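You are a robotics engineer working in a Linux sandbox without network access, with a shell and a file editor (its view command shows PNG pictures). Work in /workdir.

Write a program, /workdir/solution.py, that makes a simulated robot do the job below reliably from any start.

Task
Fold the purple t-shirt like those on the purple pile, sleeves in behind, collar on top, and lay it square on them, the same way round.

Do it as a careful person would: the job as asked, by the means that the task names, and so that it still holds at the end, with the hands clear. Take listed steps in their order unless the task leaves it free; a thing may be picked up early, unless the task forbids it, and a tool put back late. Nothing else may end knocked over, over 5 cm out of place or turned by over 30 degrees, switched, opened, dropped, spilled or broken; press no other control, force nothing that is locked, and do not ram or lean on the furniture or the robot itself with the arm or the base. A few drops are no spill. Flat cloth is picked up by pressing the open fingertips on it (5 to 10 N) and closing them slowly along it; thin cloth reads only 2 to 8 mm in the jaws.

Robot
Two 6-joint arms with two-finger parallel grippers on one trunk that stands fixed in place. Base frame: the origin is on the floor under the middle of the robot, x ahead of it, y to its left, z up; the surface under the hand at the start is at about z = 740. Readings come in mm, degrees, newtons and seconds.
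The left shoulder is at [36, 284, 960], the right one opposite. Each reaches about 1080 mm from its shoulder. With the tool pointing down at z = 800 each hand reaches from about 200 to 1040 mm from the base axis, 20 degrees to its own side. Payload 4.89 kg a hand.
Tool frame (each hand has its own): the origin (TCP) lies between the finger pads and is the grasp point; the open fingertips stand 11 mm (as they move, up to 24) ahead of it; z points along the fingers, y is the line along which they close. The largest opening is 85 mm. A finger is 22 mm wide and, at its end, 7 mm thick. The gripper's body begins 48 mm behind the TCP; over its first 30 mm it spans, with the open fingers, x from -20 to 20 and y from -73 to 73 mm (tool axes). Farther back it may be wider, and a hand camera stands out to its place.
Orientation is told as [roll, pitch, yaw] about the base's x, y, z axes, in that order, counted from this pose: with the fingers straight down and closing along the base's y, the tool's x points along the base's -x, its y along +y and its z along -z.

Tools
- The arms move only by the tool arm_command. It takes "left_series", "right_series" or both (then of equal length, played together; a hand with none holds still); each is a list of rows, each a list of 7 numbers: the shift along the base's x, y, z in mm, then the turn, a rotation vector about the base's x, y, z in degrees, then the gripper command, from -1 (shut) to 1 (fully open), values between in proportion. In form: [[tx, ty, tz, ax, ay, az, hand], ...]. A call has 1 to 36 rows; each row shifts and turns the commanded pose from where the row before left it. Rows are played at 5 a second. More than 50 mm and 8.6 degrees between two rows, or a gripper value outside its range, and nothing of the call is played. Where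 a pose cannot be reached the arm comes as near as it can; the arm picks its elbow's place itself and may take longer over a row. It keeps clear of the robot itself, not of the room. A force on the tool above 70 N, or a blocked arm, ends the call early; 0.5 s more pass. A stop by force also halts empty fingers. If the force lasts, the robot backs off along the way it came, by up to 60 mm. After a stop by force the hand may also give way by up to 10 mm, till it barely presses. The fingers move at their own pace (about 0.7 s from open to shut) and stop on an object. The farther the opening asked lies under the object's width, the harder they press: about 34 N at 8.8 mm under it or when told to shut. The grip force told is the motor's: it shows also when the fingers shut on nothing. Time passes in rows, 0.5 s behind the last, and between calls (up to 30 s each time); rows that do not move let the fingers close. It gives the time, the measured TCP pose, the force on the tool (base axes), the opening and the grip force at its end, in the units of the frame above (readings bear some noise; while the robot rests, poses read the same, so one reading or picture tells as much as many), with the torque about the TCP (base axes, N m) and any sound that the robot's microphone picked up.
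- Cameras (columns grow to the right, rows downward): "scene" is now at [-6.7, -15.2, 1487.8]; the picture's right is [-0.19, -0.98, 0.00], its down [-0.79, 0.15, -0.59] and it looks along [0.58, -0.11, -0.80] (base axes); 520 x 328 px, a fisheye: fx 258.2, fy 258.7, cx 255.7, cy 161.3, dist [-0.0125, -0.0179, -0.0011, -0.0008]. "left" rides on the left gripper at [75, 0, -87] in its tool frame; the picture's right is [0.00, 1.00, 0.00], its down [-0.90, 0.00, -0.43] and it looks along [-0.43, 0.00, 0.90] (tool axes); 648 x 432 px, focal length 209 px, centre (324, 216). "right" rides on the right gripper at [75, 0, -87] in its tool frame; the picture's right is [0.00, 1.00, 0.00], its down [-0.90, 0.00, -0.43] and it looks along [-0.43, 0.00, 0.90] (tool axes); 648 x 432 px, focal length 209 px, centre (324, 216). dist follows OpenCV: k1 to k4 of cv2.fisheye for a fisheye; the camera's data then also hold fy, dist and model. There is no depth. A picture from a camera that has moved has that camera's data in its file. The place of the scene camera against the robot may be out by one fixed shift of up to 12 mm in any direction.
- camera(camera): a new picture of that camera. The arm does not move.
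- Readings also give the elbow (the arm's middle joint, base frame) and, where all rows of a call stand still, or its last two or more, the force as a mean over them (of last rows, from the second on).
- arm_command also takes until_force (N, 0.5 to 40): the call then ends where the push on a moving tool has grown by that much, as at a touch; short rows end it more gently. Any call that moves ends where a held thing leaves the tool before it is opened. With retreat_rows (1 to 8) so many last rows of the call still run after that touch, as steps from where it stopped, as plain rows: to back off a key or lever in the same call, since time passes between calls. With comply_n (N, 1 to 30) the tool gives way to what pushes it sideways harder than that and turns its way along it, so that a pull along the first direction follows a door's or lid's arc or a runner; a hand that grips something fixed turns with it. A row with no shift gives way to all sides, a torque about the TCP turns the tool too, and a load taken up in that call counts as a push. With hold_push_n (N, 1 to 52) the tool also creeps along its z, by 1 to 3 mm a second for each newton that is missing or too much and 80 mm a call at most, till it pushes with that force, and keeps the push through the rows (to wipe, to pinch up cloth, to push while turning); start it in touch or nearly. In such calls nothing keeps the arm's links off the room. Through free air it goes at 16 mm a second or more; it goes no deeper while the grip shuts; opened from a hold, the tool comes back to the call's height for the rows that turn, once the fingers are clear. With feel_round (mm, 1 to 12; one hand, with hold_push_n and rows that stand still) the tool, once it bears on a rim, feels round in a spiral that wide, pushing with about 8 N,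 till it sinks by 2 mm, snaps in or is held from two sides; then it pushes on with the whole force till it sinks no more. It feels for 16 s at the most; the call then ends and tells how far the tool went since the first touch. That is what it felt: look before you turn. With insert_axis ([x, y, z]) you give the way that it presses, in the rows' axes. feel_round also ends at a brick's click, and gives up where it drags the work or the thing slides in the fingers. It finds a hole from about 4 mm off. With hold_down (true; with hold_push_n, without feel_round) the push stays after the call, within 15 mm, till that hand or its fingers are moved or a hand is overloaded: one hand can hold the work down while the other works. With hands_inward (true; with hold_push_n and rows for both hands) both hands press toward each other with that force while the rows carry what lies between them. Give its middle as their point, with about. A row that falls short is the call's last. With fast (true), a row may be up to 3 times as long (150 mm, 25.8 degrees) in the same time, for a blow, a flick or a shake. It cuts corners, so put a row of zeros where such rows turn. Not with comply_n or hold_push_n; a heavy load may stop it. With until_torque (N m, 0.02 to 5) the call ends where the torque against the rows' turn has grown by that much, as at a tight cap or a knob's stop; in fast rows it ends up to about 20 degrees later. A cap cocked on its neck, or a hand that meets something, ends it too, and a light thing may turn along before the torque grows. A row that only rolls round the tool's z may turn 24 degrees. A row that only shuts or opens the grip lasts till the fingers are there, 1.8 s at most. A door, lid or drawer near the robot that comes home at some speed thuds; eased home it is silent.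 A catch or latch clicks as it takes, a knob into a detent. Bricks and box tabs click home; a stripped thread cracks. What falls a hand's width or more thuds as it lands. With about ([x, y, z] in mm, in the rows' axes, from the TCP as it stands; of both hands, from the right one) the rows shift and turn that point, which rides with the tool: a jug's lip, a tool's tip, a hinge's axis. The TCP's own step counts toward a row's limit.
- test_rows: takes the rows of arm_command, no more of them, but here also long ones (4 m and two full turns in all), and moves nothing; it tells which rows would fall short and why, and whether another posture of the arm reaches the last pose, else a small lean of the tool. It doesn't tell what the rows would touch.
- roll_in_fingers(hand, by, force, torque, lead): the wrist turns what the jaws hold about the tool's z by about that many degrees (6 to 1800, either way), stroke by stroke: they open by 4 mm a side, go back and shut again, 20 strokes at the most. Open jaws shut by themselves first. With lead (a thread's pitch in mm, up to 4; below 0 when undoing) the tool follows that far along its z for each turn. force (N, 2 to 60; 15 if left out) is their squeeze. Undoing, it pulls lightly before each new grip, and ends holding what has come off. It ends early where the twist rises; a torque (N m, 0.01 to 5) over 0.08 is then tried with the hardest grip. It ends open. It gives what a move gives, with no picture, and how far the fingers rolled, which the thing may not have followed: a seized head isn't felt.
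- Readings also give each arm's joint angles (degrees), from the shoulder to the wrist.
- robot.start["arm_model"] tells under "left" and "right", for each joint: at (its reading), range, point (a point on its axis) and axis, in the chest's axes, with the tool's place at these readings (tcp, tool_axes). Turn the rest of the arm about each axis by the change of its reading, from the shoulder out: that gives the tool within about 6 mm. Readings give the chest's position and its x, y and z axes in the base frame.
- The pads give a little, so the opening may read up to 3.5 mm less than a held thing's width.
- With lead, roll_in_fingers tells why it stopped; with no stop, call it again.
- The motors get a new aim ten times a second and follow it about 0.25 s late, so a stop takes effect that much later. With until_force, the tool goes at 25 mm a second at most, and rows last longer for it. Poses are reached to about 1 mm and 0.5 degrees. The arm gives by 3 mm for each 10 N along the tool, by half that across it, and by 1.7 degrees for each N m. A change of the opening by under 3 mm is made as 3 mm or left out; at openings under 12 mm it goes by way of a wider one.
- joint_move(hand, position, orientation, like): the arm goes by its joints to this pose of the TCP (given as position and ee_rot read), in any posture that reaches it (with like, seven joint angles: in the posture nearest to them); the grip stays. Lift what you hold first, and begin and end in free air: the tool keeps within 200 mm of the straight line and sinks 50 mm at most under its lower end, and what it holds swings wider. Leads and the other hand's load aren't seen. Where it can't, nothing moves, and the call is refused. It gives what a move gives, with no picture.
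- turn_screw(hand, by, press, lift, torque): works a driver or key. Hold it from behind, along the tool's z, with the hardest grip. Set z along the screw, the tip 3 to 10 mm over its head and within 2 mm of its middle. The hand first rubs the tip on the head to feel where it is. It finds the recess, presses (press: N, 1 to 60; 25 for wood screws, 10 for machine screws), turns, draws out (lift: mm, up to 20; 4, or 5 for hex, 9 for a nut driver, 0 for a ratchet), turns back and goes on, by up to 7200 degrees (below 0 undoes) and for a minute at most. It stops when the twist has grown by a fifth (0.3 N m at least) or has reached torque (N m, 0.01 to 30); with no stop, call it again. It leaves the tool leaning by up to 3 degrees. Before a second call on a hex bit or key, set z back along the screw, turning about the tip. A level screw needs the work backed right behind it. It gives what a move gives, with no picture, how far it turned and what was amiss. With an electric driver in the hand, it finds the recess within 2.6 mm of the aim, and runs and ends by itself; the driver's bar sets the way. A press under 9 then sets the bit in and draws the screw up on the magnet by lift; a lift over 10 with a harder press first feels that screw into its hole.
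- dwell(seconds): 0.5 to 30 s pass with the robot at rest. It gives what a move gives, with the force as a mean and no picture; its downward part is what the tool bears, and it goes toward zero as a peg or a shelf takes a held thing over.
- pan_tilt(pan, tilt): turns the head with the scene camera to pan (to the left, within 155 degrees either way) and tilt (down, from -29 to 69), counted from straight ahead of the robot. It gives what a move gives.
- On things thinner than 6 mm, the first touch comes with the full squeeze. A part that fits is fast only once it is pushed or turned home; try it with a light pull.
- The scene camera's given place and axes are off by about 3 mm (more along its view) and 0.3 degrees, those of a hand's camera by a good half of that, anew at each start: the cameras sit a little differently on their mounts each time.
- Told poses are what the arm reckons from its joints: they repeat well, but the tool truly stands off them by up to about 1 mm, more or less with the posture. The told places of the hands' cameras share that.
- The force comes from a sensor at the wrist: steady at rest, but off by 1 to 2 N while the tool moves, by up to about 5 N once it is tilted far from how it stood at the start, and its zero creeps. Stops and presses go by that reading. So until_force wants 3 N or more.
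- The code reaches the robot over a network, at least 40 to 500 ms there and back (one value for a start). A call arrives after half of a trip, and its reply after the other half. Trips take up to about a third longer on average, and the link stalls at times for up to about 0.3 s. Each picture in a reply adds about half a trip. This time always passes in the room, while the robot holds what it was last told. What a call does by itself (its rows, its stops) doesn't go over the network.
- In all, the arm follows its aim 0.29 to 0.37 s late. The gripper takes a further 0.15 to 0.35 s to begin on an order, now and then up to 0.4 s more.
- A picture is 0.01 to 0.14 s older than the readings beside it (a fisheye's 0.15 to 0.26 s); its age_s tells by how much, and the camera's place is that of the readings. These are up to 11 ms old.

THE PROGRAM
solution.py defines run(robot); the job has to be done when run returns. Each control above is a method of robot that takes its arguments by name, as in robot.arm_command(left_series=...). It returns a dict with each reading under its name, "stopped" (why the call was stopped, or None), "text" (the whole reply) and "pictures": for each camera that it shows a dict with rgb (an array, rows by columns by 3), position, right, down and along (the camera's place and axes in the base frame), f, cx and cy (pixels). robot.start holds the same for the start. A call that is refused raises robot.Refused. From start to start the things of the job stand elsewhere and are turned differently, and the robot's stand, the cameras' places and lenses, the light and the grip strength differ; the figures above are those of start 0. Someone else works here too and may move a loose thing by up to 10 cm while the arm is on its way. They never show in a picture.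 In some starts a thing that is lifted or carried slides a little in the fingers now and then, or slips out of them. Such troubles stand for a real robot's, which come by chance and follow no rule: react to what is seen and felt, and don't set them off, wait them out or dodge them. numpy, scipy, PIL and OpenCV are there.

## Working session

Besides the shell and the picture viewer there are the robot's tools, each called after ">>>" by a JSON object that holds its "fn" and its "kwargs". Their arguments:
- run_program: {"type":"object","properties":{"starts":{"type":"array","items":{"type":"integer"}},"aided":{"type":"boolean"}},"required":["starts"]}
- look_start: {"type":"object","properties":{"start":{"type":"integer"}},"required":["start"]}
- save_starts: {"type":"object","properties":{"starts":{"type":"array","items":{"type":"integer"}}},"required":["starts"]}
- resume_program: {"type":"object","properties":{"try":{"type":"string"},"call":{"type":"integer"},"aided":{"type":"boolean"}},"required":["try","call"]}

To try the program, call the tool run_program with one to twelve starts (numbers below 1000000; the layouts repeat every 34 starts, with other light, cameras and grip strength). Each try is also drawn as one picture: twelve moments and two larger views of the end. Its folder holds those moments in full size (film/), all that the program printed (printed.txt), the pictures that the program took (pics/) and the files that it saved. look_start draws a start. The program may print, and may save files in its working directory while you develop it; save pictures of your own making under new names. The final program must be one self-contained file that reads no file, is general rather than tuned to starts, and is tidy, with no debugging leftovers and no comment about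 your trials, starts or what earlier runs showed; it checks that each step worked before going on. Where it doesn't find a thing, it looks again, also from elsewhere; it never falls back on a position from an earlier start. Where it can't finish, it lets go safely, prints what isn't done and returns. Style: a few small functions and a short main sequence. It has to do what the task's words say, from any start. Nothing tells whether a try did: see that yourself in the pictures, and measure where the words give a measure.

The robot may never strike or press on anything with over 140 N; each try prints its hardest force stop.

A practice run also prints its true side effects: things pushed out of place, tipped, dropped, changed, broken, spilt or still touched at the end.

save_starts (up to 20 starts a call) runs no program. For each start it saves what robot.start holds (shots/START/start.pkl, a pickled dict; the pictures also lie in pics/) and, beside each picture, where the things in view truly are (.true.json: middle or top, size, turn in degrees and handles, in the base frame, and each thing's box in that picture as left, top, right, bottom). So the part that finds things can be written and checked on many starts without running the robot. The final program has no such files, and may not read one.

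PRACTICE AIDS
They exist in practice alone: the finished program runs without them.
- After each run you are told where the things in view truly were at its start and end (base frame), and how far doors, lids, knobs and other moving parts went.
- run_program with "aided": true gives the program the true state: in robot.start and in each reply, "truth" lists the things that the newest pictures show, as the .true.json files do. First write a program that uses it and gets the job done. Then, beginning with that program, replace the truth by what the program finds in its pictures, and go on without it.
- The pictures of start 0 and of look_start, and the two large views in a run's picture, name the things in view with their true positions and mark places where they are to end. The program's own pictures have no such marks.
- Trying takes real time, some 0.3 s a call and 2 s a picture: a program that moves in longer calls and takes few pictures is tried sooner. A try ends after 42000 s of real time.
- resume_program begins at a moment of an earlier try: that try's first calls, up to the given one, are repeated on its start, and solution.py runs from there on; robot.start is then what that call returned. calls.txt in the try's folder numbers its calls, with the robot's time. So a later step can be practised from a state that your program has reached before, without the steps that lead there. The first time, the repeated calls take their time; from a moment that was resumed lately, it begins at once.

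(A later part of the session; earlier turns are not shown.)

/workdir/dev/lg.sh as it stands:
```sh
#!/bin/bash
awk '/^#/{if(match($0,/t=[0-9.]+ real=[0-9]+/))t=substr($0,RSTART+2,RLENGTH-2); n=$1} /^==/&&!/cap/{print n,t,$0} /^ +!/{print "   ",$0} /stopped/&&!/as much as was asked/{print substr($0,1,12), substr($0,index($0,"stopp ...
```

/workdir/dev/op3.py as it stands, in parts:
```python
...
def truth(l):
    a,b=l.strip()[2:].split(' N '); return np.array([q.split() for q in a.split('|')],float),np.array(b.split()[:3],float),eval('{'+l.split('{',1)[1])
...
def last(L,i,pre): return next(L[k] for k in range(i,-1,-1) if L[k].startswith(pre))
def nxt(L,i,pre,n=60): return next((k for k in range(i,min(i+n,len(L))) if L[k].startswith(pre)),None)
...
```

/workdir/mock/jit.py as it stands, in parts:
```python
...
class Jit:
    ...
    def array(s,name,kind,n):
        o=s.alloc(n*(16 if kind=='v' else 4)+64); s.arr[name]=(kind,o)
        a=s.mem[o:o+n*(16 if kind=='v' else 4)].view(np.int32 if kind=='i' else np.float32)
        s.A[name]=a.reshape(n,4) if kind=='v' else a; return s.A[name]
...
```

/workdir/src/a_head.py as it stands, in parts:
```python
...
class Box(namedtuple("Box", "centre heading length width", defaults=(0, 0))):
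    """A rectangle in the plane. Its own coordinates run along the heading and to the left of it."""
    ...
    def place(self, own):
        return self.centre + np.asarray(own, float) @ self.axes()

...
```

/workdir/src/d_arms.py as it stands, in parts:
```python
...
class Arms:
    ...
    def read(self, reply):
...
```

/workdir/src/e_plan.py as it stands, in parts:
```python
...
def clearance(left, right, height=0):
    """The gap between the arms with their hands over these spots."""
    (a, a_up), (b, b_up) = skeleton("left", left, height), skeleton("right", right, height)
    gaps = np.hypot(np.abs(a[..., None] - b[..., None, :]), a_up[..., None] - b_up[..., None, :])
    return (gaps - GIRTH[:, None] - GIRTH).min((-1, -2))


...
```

View /tmp/m.png

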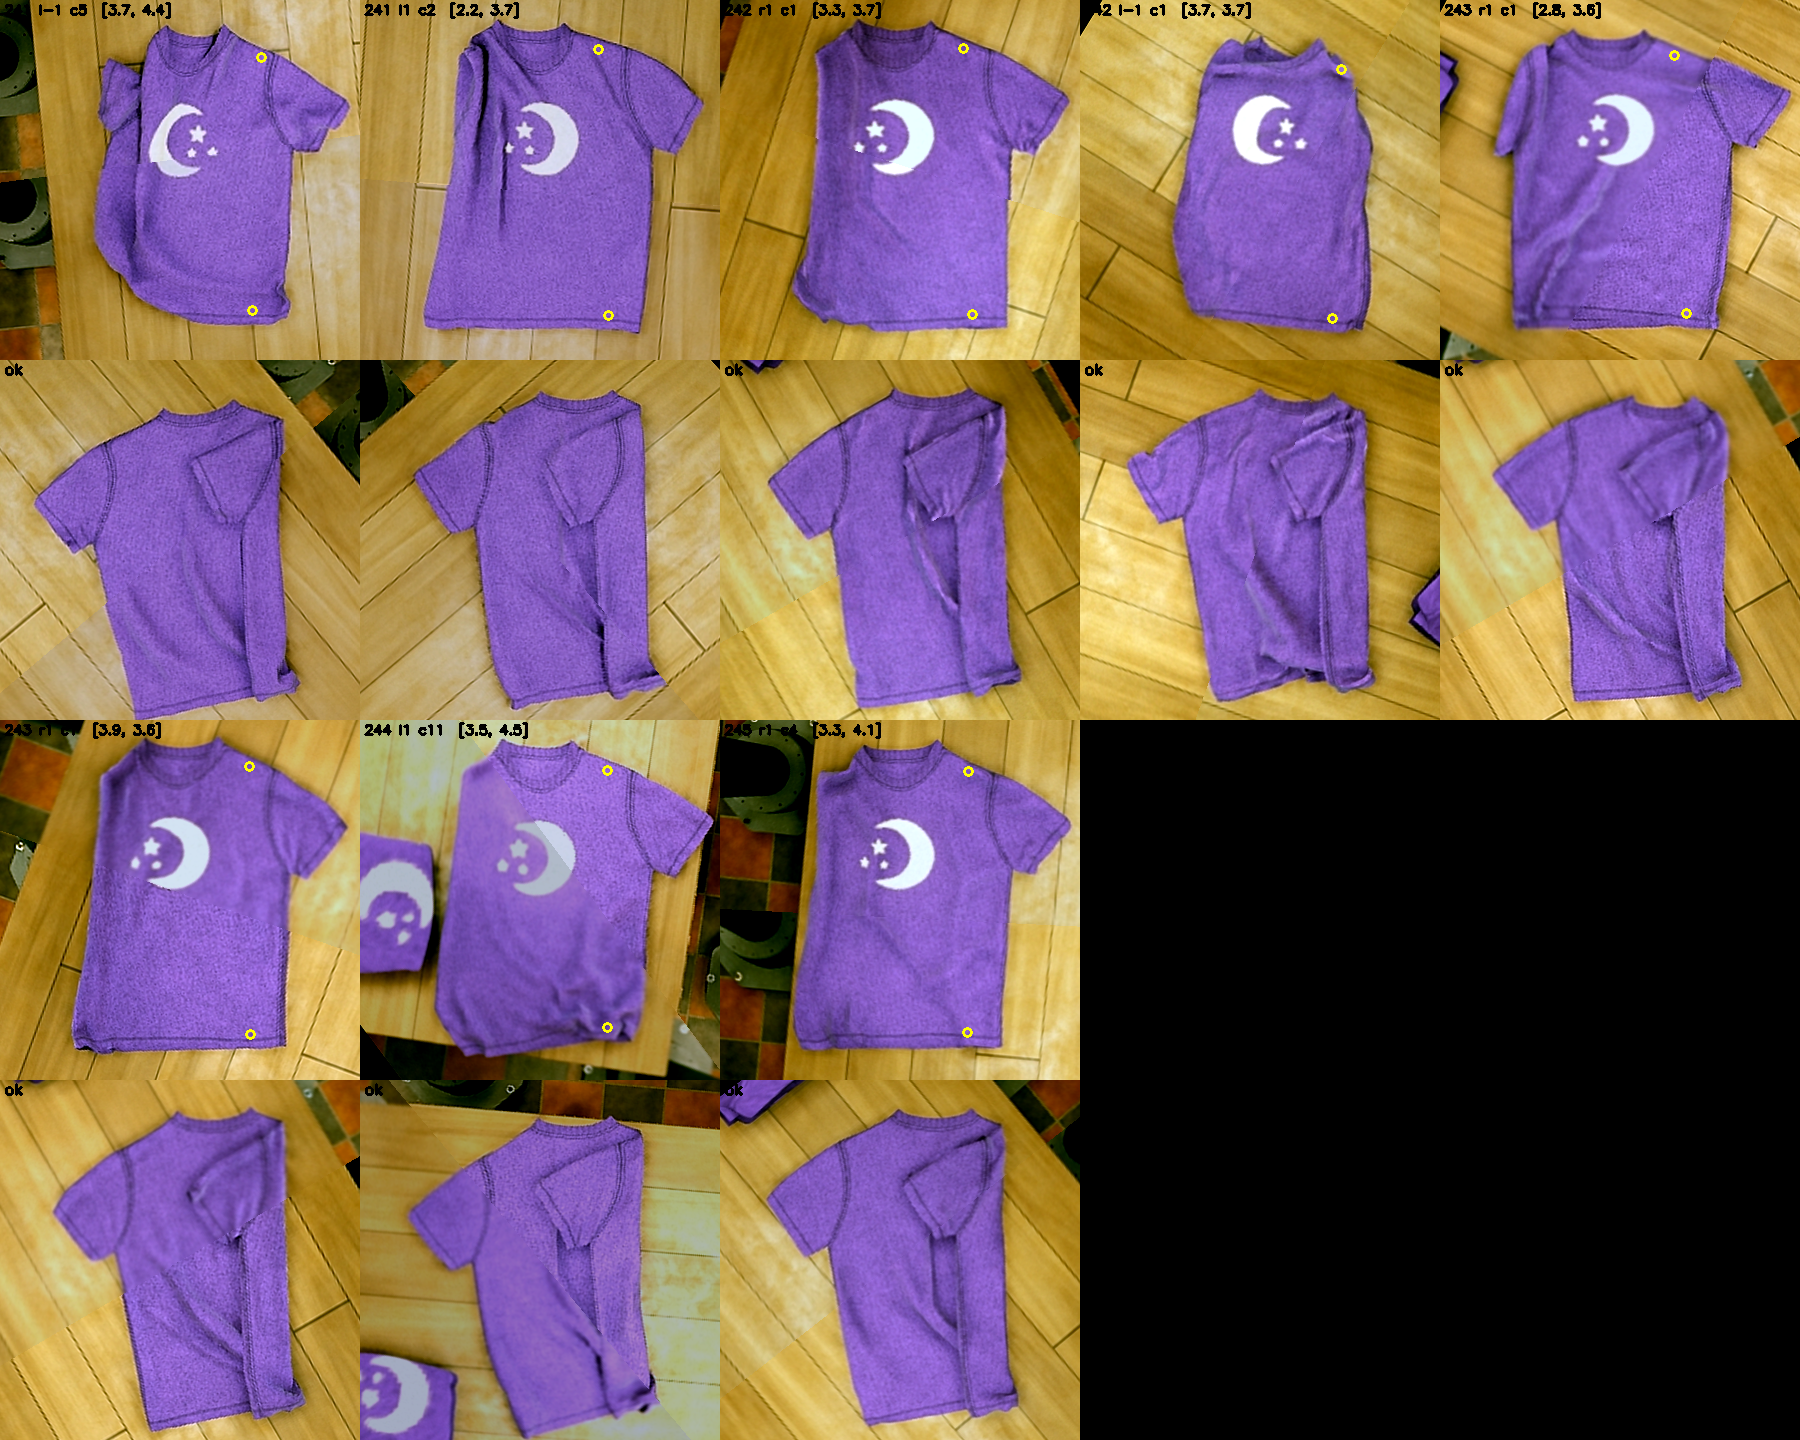

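```bash
cd /workdir && dev/lg.sh 022_start240 230 | head -40; grep -v "^     T" runs/022_start240/log.txt | sed -n 22,75p | cut -c1-190; grep -c "other arm" runs/02[12]_*/log.txt
```

```text
#10 18.6/33 LOOK area 34156.25 print 781.25 support 281 Box(([824., 172.]), 167.19)
#10 18.6/33 holds [(8.6, 510), (9.8, 510)]
#15 38.4/660 print pixels 687
#15 38.4/660 lay 0.2 Box(([767., 103.]), 150) -1 -1 288.64
#22 52.7/1063 LOOK area 115187.5 print 4675.0 support 443 Box(([539.2, 391.2]), 300.22)
#22 52.7/1063 side 1 [2. 1.8 4.1 0.5 0.7 0.1]
#22 52.7/1063 side -1 [1.1 0.8 1.9 0.5 0.1 0.1]
#22 52.7/1063 holds [(7.6, 490), (9.9, 400), (10.3, 400), (13.4, 510), (13.5, 510)]
#27 69.8/1422 print pixels 5
#27 69.8/1422 lay 1.7 Box(([542., 478.]), -75) 1 1 207.34
 ! right hand out of reach, approached as far as the arm can: row 22 (row 22: the arm would meet the other arm; short by 36.0 mm and 0.0 degrees)
#28 76.3/1574 TROUBLE the cloth slipped, or a hand was stopped
TROUBLE t stopped
#36 84.4/1707 LOOK area 53881.25 print 1281.25 support 340 Box(([ 870.4, -100.1]), 140.02)
#36 84.4/1707 holds [(8.2, 510), (10.5, 510), (10.8, 510), (20.0, 510)]
#41 100.5/2066 print pixels 8
#41 100.5/2066 lay 1.7 Box(([292., 378.]), -15) 1 1 411.14
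 ! right hand out of reach, approached as far as the arm can: row 3 (row 3: the arm would meet the other arm; short by 7.0 mm and 0.0 degrees)
 ! left hand out of reach, approached as far as the arm can: row 1 (row 1: the arm would meet the other arm; short by 15.0 mm and 3.0 degrees)
 ! right hand out of reach, approached as far as the arm can: row 1 (row 1: the arm would meet the other arm; short by 19.0 mm and 5.0 degrees)
#48 112.8/2396 LOOK area 51575.0 print 4662.5 support 168 Box(([157.7, 536.5]), -40.45)
 ! left hand out of reach, approached as far as the arm can: row 1 (row 1: the arm would meet the other arm; short by 9.0 mm and 4.0 degrees)
#49 115.3/2402 TROUBLE the hands were stopped on their way to the cloth
TROUBLE t stopped on their way to the cloth
 ! left hand out of reach, approached as far as the arm can: row 1 (row 1: the arm would meet the other arm; short by 32.0 mm and 0.0 degrees)
 ! right hand out of reach, approached as far as the arm can: row 1 (row 1: the arm would meet the other arm; short by 23.0 mm and 0.0 degrees)
#56 121.7/2408 LOOK area 91200.0 print 4287.5 support 591 Box(([131. , 577.2]), -42.49)
#56 121.7/2408 holds [(3.3, 455), (10.7, 510), (13.8, 400), (13.8, 510), (13.9, 510)]
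#61 141.3/2779 print pixels 504
#61 141.3/2779 lay 1.8 Box(([817., 153.]), 165) -1 -1 230.09
#68 158.4/2942 LOOK area 145525.0 print 4525.0 support 765 Box(([406.3, 301.1]), 341.86)
#68 158.4/2942 side 1 [0. 0. 0.4 0.2 0.3 0.8]
#68 158.4/2942 side -1 [0. 0.1 1.2 0.2 4.5 0.8]
#68 158.4/2942 plan 1.72 Box(([542., 503.]), 250) 1 ['right', 'left']
#70 171.3/3053 op1 reads [2.4, 3.6]
#77 187.9/3183 crease 0.00 -111 bent 5.7
#77 187.9/3183 second: nape [426. 108.] 0.91 seam 208 hem -6 tip [371. 226.] creases 0.25
#77 187.9/3183 TROUBLE the open side does not lie flat
#84 194.1/3190 LOOK area 111518.75 print 0.0 support 599 Box(([479.4, 521. ]), 255.84)
#84 194.1/3190 holds [(5.4, 400), (6.3, 490), (7.9, 455), (9.1, 510), (9.7, 510)]
== lay 0.2 Box(centre=array([767., 103.]), heading=150, length=0, width=0) -1 -1 288.64992270843493
#16 arm_co  t=46.5 real=990 l(839 227 774|0 0 -33|F -2 -0 1|o 4.3) r(695 -21 772|0 0 -5|F 0 2 2|o 2.9) 
#17 arm_co  t=48.0 real=1037 l(839 228 773|0 -0 -33|F -0 0 -0|o 34.0) r(695 -22 772|0 0 -5|F 0 0 0|o 34.0) 
#18 arm_co  t=49.4 real=1060 l(839 228 887|0 -0 -33|F -0 0 -1|o 34.4) r(696 -22 887|0 0 -5|F 0 0 0|o 34.0) 
#19 arm_co  t=52.7 real=1063 l(576 343 1192|0 0 -90|F 0 0 -0|o 85.2) r(576 83 1192|-0 -0 90|F 0 0 -0|o 85.2) 
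#20 camera left
#21 camera right
#22 camera scene
== LOOK area 115187.5 print 4675.0 support 443 Box(centre=array([539.2, 391.2]), heading=300.2250668359468, length=0, width=0)
== side 1 [2.  1.8 4.1 0.5 0.7 0.1]
== side -1 [1.1 0.8 1.9 0.5 0.1 0.1]
== holds [(7.6, 490), (9.9, 400), (10.3, 400), (13.4, 510), (13.5, 510)]
#23 arm_co  t=56.9 real=1081 l(643 367 771|-0 -0 -20|F -0 1 0|o 40.0) r(444 310 771|-0 0 68|F 0 -0 0|o 40.4) 
#24 arm_co  t=63.2 real=1259 l(643 366 768|-0 -0 -20|F -2 -3 7|o 3.6) r(446 310 768|-0 0 68|F 2 -0 7|o 4.3) 
#25 arm_co  t=68.1 real=1386 l(643 220 1300|0 0 69|F -0 -0 -1|o 3.6) r(683 34 1297|-13 12 156|F -0 0 -1|o 4.0) 
#26 arm_co  t=69.8 real=1422 l(639 233 1300|0 0 69|F 0 -2 -1|o 3.6) r(687 21 1298|-13 12 156|F -1 3 -0|o 4.0) stopped in row 2 (right hand): the force on the tool changed by as much as was a
#27 camera scene
== print pixels 5
== lay 1.7 Box(centre=array([542., 478.]), heading=-75, length=0, width=0) 1 1 207.3496036411141
#28 arm_co  t=76.3 real=1574 l(700 280 995|0 -9 -20|F -1 -0 -0|o 3.1) r(510 200 1021|0 0 68|F 2 1 -0|o 4.0) 
     ! right hand out of reach, approached as far as the arm can: row 22 (row 22: the arm would meet the other arm; short by 36.0 mm and 0.0 degrees)
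== TROUBLE the cloth slipped, or a hand was stopped
#29 arm_co  t=78.7 real=1638 l(702 277 832|-0 -0 -20|F -2 -0 -1|o 3.1) r(509 198 832|0 -0 68|F 1 1 -0|o 4.0) 
#30 arm_co  t=80.3 real=1675 l(702 277 832|-0 0 -20|F -0 -0 -0|o 34.4) r(509 198 832|0 -0 68|F 0 0 -0|o 34.0) 
#31 arm_co  t=81.6 real=1700 l(703 278 947|0 -0 -20|F 0 0 -0|o 34.4) r(509 198 947|-0 0 68|F 0 -0 -0|o 34.0) 
#32 camera scene
#33 arm_co  t=84.4 real=1707 l(641 302 1193|0 -0 -90|F -1 0 -1|o 85.2) r(641 43 1192|0 -0 90|F -1 0 -0|o 85.2) 
#34 camera left
#35 camera right
#36 camera scene
== LOOK area 53881.25 print 1281.25 support 340 Box(centre=array([ 870.4, -100.1]), heading=140.02010960334025, length=0, width=0)
== holds [(8.2, 510), (10.5, 510), (10.8, 510), (20.0, 510)]
#37 arm_co  t=90.8 real=1735 l(762 304 772|-0 0 -48|F -0 0 4|o 40.8) r(528 98 771|-0 0 -65|F 0 0 1|o 40.0) 
#38 arm_co  t=93.1 real=1832 l(761 304 772|-0 -0 -48|F -2 -1 8|o 4.3) r(529 99 770|0 0 -65|F 2 1 7|o 4.8) 
#39 arm_co  t=96.9 real=1961 l(629 271 1318|0 0 16|F -0 0 -1|o 3.6) r(698 -17 1317|7 -16 -3|F -0 0 -1|o 4.8) 
#40 arm_co  t=100.5 real=2066 l(612 330 1321|0 0 16|F 0 -2 -0|o 4.0) r(715 -76 1319|5 -16 -2|F -1 3 -1|o 4.8) stopped in row 7 (left hand): the force on the tool changed by as much as was as
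#41 camera scene
== print pixels 8
== lay 1.7 Box(centre=array([292., 378.]), heading=-15, length=0, width=0) 1 1 411.141861806438
#42 arm_co  t=107.4 real=2280 l(345 576 774|0 0 -14|F 2 -2 7|o 3.6) r(238 180 773|0 -0 -31|F 1 2 2|o 4.8) 
#43 arm_co  t=109.8 real=2363 l(345 577 775|0 -0 -14|F -0 0 0|o 33.6) r(238 179 772|0 -0 -32|F 0 0 0|o 33.6) 
#44 arm_co  t=111.2 real=2395 l(344 577 886|0 0 -14|F -0 0 -0|o 33.6) r(239 179 880|-0 0 -32|F 0 -0 -0|o 33.6) 
     ! right hand out of reach, approached as far as the arm can: row 3 (row 3: the arm would meet the other arm; short by 7.0 mm and 0.0 degrees)
#45 arm_co  t=112.8 real=2396 l(348 575 892|-0 0 -16|F -0 -0 -0|o 85.2) r(243 179 886|-0 0 -30|F -0 0 -0|o 85.2) 
     ! left hand out of reach, approached as far as the arm can: row 1 (row 1: the arm would meet the other arm; short by 15.0 mm and 3.0 degrees)
     ! right hand out of reach, approached as far as the arm can: row 1 (row 1: the arm would meet the other arm; short by 19.0 mm and 5.0 degrees)
#46 camera left
#47 camera right
#48 camera scene
== LOOK area 51575.0 print 4662.5 support 168 Box(centre=array([157.7, 536.5]), heading=-40.45363603202546, length=0, width=0)
#49 arm_co  t=115.3 real=2402 l(351 568 892|-0 0 -19|F -0 0 -1|o 40.4) r(250 185 885|-0 0 -23|F -0 -0 0|o 40.0) 
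     ! left hand out of reach, approached as far as the arm can: row 1 (row 1: the arm would meet the other arm; short by 9.0 mm and 4.0 degrees)
== TROUBLE the hands were stopped on their way to the cloth
#50 arm_co  t=116.7 real=2403 l(351 568 892|-0 0 -19|F -0 1 -1|o 34.4) r(250 185 885|-0 0 -23|F -0 -0 0|o 34.0) 
runs/021_start205/log.txt:0
runs/021_start208/log.txt:0
runs/021_start211/log.txt:0
runs/021_start217/log.txt:0
runs/021_start218/log.txt:0
runs/021_start223/log.txt:0
runs/021_start232/log.txt:0
runs/021_start236/log.txt:0
runs/022_start240/log.txt:7
runs/022_start241/log.txt:0
runs/022_start242/log.txt:0
runs/022_start243/log.txt:0
runs/022_start244/log.txt:0
runs/022_start245/log.txt:1
runs/022_start246/log.txt:0
runs/022_start247/log.txt:0
runs/022_start248/log.txt:0
runs/022_start249/log.txt:0
```

```bash
cd /workdir && grep -B1 "other arm" runs/022_start245/log.txt runs/01[678]_*/log.txt | grep -v "^--" | grep -v "     T" | cut -c1-215 | head -40; cat > /tmp/c1.py <<'E'
import sys; sys.path[:0]=['/workdir']
import numpy as np,solution as S
A=lambda *a:np.array(a,float)
for h in (0,100,180,250,300,400,500): print(h,S.clearance(A(700,280),A(510,200),h).round(),S.clearance(A(345,577),A(239,179),h).round())
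F=S.Box(A(542,478),-75)
for a,h in ((500,530),(400,420),(300,300),(250,250),(200,190),(150,135),(60,35),(0,10)):
    l,r=F.place((a,103.5)),F.place((a,-103.5)); print(a,h,l.round(),r.round(),S.clearance(l,r,h).round())
E
python3 /tmp/c1.py; ls dev mock
```

```text
runs/022_start245/log.txt-#126 arm_co  t=286.6 real=4557 l(944 54 792|-2 -16 21|F -0 7 -4|o 40.7) r(808 -32 783|1 -1 30|F -0 -8 5|o 40.0) 
runs/022_start245/log.txt:     ! left hand out of reach, approached as far as the arm can: row 17 (row 17: the arm would meet the other arm; short by 11.0 mm and 1.0 degrees)
runs/016_start102/log.txt-#35 arm_co  t=101.8 real=2318 l(682 372 782|-0 -31 -59|F -1 1 -1|o 3.2) r(323 165 778|24 -21 -112|F 1 1 0|o 3.2) 
runs/016_start102/log.txt:     ! left hand out of reach, approached as far as the arm can: row 4 (row 4: the arm would meet the other arm; short by 23.0 mm and 3.0 degrees)
runs/016_start102/log.txt:     ! right hand out of reach, approached as far as the arm can: row 4 (row 4: the arm would meet the other arm; short by 20.0 mm and 3.0 degrees)
runs/016_start102/log.txt-#37 arm_co  t=105.2 real=2378 l(675 383 803|-0 -31 -59|F 0 2 -1|o 24.0) r(323 166 778|24 -21 -112|F -0 0 0|o 24.5) 
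runs/016_start102/log.txt:     ! left hand out of reach, approached as far as the arm can: row 1 (row 1: the arm would meet the other arm; short by 10.0 mm and 0.0 degrees)
runs/016_start102/log.txt:     ! right hand out of reach, approached as far as the arm can: row 1 (row 1: the arm would meet the other arm; short by 35.0 mm and 0.0 degrees)
runs/016_start106/log.txt-#54 arm_co  t=140.0 real=2920 l(654 446 804|-0 -26 -49|F -0 -0 -0|o 3.7) r(335 187 796|22 -15 -107|F 0 -0 -0|o 1.7) 
runs/016_start106/log.txt:     ! left hand out of reach, approached as far as the arm can: row 36 (row 36: the arm would meet the other arm; short by 30.0 mm and 5.0 degrees)
runs/016_start106/log.txt:     ! right hand out of reach, approached as far as the arm can: row 36 (row 36: the arm would meet the other arm; short by 20.0 mm and 3.0 degrees)
runs/016_start106/log.txt:#55 arm_co  t=140.6 real=2938 l(654 445 804|-0 -26 -49|F -0 -0 -0|o 3.7) r(335 187 796|22 -15 -107|F -0 -1 0|o 1.7) stopped in row 1 (left hand): the arm was blocked (arm near the other arm
runs/016_start106/log.txt:     ! left hand out of reach, approached as far as the arm can: row 1 (row 1: the arm would meet the other arm; short by 22.0 mm and 3.0 degrees)
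runs/016_start106/log.txt:     ! right hand out of reach, approached as far as the arm can: row 1 (row 1: the arm would meet the other arm; short by 21.0 mm and 3.0 degrees)
runs/016_start106/log.txt-#57 arm_co  t=143.5 real=2984 l(644 458 836|-0 -26 -49|F -0 -0 -0|o 34.3) r(334 188 798|22 -15 -107|F 0 -1 0|o 33.7) 
runs/016_start106/log.txt:     ! right hand out of reach, approached as far as the arm can: row 1 (row 1: the arm would meet the other arm; short by 32.0 mm and 0.0 degrees)
runs/016_start111/log.txt-#46 arm_co  t=117.5 real=2631 l(543 539 804|0 -25 -30|F 1 -0 1|o 4.0) r(344 188 806|17 -18 -73|F -0 1 -1|o 2.1) 
runs/016_start111/log.txt:     ! right hand out of reach, approached as far as the arm can: row 31 (row 31: the arm would meet the other arm; short by 5.0 mm and 1.0 degrees)
runs/016_start118/log.txt-== hem reads 4.3
runs/016_start118/log.txt:#68 arm_co  t=181.2 real=4259 l(733 644 787|-2 -30 -37|F 0 1 0|o 4.3) r(472 332 786|-29 2 53|F -3 0 -2|o 2.4) stopped in row 33 (left hand): the arm was blocked (arm near the other arm); th
runs/017_start138/log.txt-#73 arm_co  t=199.6 real=3440 l(597 479 769|30 0 -108|F -0 -1 2|o 2.4) r(376 199 795|-29 -6 60|F 3 -1 1|o 3.2) 
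runs/017_start138/log.txt:     ! right hand out of reach, approached as far as the arm can: row 17 (row 17: the arm would meet the other arm; short by 4.0 mm and 1.0 degrees)
runs/017_start138/log.txt-#75 arm_co  t=202.8 real=3510 l(581 484 800|30 0 -108|F -0 -0 1|o 24.3) r(376 199 796|-29 -6 60|F 2 -1 0|o 24.0) 
runs/017_start138/log.txt:     ! right hand out of reach, approached as far as the arm can: row 1 (row 1: the arm would meet the other arm; short by 34.0 mm and 0.0 degrees)
runs/017_start165/log.txt-#57 arm_co  t=150.2 real=3134 l(590 510 796|30 0 -109|F -1 2 -2|o 23.9) r(404 227 773|-30 -6 61|F 2 -0 0|o 23.9) 
runs/017_start165/log.txt:     ! right hand out of reach, approached as far as the arm can: row 1 (row 1: the arm would meet the other arm; short by 32.0 mm and 0.0 degrees)
runs/018_start176/log.txt-#20 arm_co  t=52.9 real=707 l(651 235 783|0 0 54|F 0 -0 0|o 40.1) r(845 238 789|1 -35 22|F 0 0 0|o 40.1) 
runs/018_start176/log.txt:     ! left hand out of reach, approached as far as the arm can: row 21 (row 21: the arm would meet the other arm; short by 12.0 mm and 0.0 degrees)
runs/018_start176/log.txt:     ! right hand out of reach, approached as far as the arm can: row 21 (row 21: the arm would meet the other arm; short by 16.0 mm and 1.0 degrees)
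runs/018_start176/log.txt-#23 arm_co  t=59.9 real=807 l(651 235 776|0 0 54|F 0 0 -0|o 34.0) r(839 235 780|1 -35 22|F -0 -0 0|o 34.3) 
runs/018_start176/log.txt:     ! left hand out of reach, approached as far as the arm can: row 1 (row 1: the arm would meet the other arm; short by 22.0 mm and 0.0 degrees)
runs/018_start176/log.txt:     ! right hand out of reach, approached as far as the arm can: row 1 (row 1: the arm would meet the other arm; short by 21.0 mm and 0.0 degrees)
0 6.0 48.0
100 6.0 -1.0
180 6.0 -5.0
250 6.0 -11.0
300 6.0 -29.0
400 6.0 -21.0
500 46.0 -31.0
500 530 [771.  22.] [571. -32.] 20.0
400 420 [746. 118.] [546.  65.] 13.0
300 300 [720. 215.] [520. 161.] 4.0
250 250 [707. 263.] [507. 210.] 0.0
200 190 [694. 312.] [494. 258.] -3.0
150 135 [681. 360.] [481. 306.] -6.0
60 35 [658. 447.] [458. 393.] -8.0
0 10 [642. 505.] [442. 451.] 23.0
dev:
cal.py
cal2.py
cal3.py
cyc.py
dry.py
e1.py
e2.py
e3.py
e4.py
e5.py
e6.py
ends.py
fin.py
fits.py
hm.py
layouts.pkl
layouts.py
ld.py
lg.sh
lib.py
looks.py
marks.py
mk.py
mont.py
old
onpile.py
op1v.py
op2.py
op3.py
op3v.py
ov.py
ov2.py
ov3.py
piles.py
pinches.py
plans.py
replay.py
rows.py
seq.py
sol_008.py
sol_012.py
sol_013.py
sol_016.py
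sol_017.py
sol_018.py
sol_021.py
sol_022.py
speed.py
starts.py
sub.py
tail.py
top.py
zoom.py

mock:
cloth.py
full.py
jit.py
par.py
t1.py
t2.py
t3.py
t4.py
world.py
```

```bash
cd /workdir && cat > /tmp/t2.py <<'E'
import sys,glob; sys.path[:0]=['/workdir/dev','/workdir']
from op3 import *
for f in sorted(glob.glob('/workdir/runs/022_*/log.txt')):
    L=open(f).read().split('\n')
    for i,l in enumerate(L):
        if l.startswith('== op4 reads'):
            k=nxt(L,i,'== END',60); T=[truth(x)[2] for x in L[i:k] if x.startswith('     T')]; P=truth(last(L,i-4,'     T'))[2]
            print(f[14:-8],'packet on table: top',P['top_z']-740,'centre z',P['centre'][2]-740,'| on pile top',[t['top_z']-781 for t in T[2:]],'centre z',[t['centre'][2]-781 for t in T[2:]],T[-1]['lies_open'],[x.split('|F ')[1].split('|')[0].split()[2]+'/'+x.split('|F ')[2].split('|')[0].split()[2] for x in L[i:k] if '|o 30' in x][1:2])
E
python3 /tmp/t2.py; cat dev/sub.py; cat dev/plans.py
```

```text
022_start241 packet on table: top 33.0 centre z 13.0 | on pile top [55.0, 49.0, 37.0, 32.0, 32.0] centre z [15.0, 14.0, 13.0, 12.0, 13.0] 0.29 ['6/1']
022_start242 packet on table: top 47.0 centre z 12.0 | on pile top [58.0, 51.0, 42.0, 42.0, 37.0, 37.0] centre z [14.0, 14.0, 13.0, 13.0, 12.0, 12.0] 0.29 ['1/2']
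022_start242 packet on table: top 49.0 centre z 14.0 | on pile top [50.0, 50.0, 46.0, 45.0, 37.0, 37.0] centre z [15.0, 15.0, 14.0, 14.0, 13.0, 14.0] 0.29 ['2/1']
022_start243 packet on table: top 41.0 centre z 13.0 | on pile top [47.0, 48.0, 46.0, 40.0, 43.0] centre z [16.0, 16.0, 16.0, 14.0, 15.0] 0.24 ['1/2']
022_start244 packet on table: top 36.0 centre z 13.0 | on pile top [51.0, 50.0, 37.0, 36.0, 37.0] centre z [15.0, 15.0, 14.0, 13.0, 13.0] 0.28 ['1/0']
022_start245 packet on table: top 35.0 centre z 13.0 | on pile top [51.0, 51.0, 50.0, 45.0, 47.0] centre z [16.0, 17.0, 16.0, 15.0, 16.0] 0.26 ['0/2']
022_start246 packet on table: top 43.0 centre z 15.0 | on pile top [59.0, 56.0, 41.0, 36.0, 36.0] centre z [16.0, 16.0, 15.0, 13.0, 14.0] 0.29 ['2/1']
022_start247 packet on table: top 44.0 centre z 13.0 | on pile top [50.0, 48.0, 45.0, 45.0, 40.0, 43.0] centre z [16.0, 16.0, 16.0, 16.0, 15.0, 15.0] 0.25 ['2/1']
022_start248 packet on table: top 50.0 centre z 12.0 | on pile top [71.0, 56.0, 40.0, 39.0, 39.0] centre z [15.0, 15.0, 14.0, 12.0, 13.0] 0.28 ['1/0']
022_start249 packet on table: top 46.0 centre z 14.0 | on pile top [56.0, 55.0, 46.0, 46.0, 46.0, 46.0] centre z [16.0, 17.0, 16.0, 16.0, 14.0, 15.0] 0.26 ['3/2']
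def sub(f,*pairs):
    f='/workdir/'+f; s=open(f).read()
    for a,b in zip(pairs[::2],pairs[1::2]):
        assert s.count(a)==1,(f,a,s.count(a)); s=s.replace(a,b)
    open(f,'w').write(s)
def swap(f,start,end,new):
    f='/workdir/'+f; s=open(f).read(); i=s.index(start); j=s.index(end,i+1) if end else len(s)
    open(f,'w').write(s[:i]+new+s[j:])
import sys,time;sys.path[:0]=['/workdir/dev','/workdir/mock','/workdir']
from layouts import all_layouts,canvas,px,mont
import numpy as np,cv2,solution as S
from multiprocessing import Pool
K=7.
def draw(im,frame,poly,col): cv2.polylines(im,[px(frame.place(poly),K)],True,col,1)
def lay(bench,hang,width,side):
    return S.plan_lay(bench,hang,width,side)
def one(n):
    l=all_layouts()[n]; t=time.time(); b=S.Bench(S.Box(*l['table']),S.Box(l['pile'][0],l['pile'][1],215,200)); t=time.time()-t; ims=[]; txt=f'{n} t{t:.1f} '
    for hang,w in ((S.BY_ANY,460),(S.BY_HEM,330),(S.BY_SHOULDERS,220),(S.BY_SIDE,430)):
        im=canvas(l,K)
        for side,col in ((1,(0,120,0)),(-1,(0,0,0))):
            c,f=lay(b,hang,w,side); m=w/2+hang.margin; d=min(hang.depth,460)
            draw(im,f,[(0,m),(d,m),(d,-m),(0,-m)],col)
            for h,cc in zip(S.HANDS,((255,0,0),(0,0,255))): cv2.circle(im,px(f.place((0,side*S.SIDE[h]*w/2)),K),3,cc,-1)
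            txt+='%5.1f'%c
        txt+=' |'; ims.append(im)
    for hand in S.HANDS:
        im=canvas(l,K)
        for side,col in ((1,(0,120,0)),(-1,(0,0,0))):
            c,f=b.plans[hand,side]; draw(im,f,S.PATTERN[S.PATTERN[:,1]*side>-102],col); txt+='%5.1f'%c
        ims.append(im)
    return txt,ims
if __name__=='__main__':
    ns=[int(a) for a in sys.argv[1:]] or range(34)
    R=Pool(2).map(one,ns)
    print('any+- | hem | shoulders | side | left+- right+-')
    for t,_ in R: print(t)
    cv2.imwrite('/tmp/m.png',mont(sum((i for _,i in R),[]),6,None,[n for n in ns for _ in range(6)]))
```

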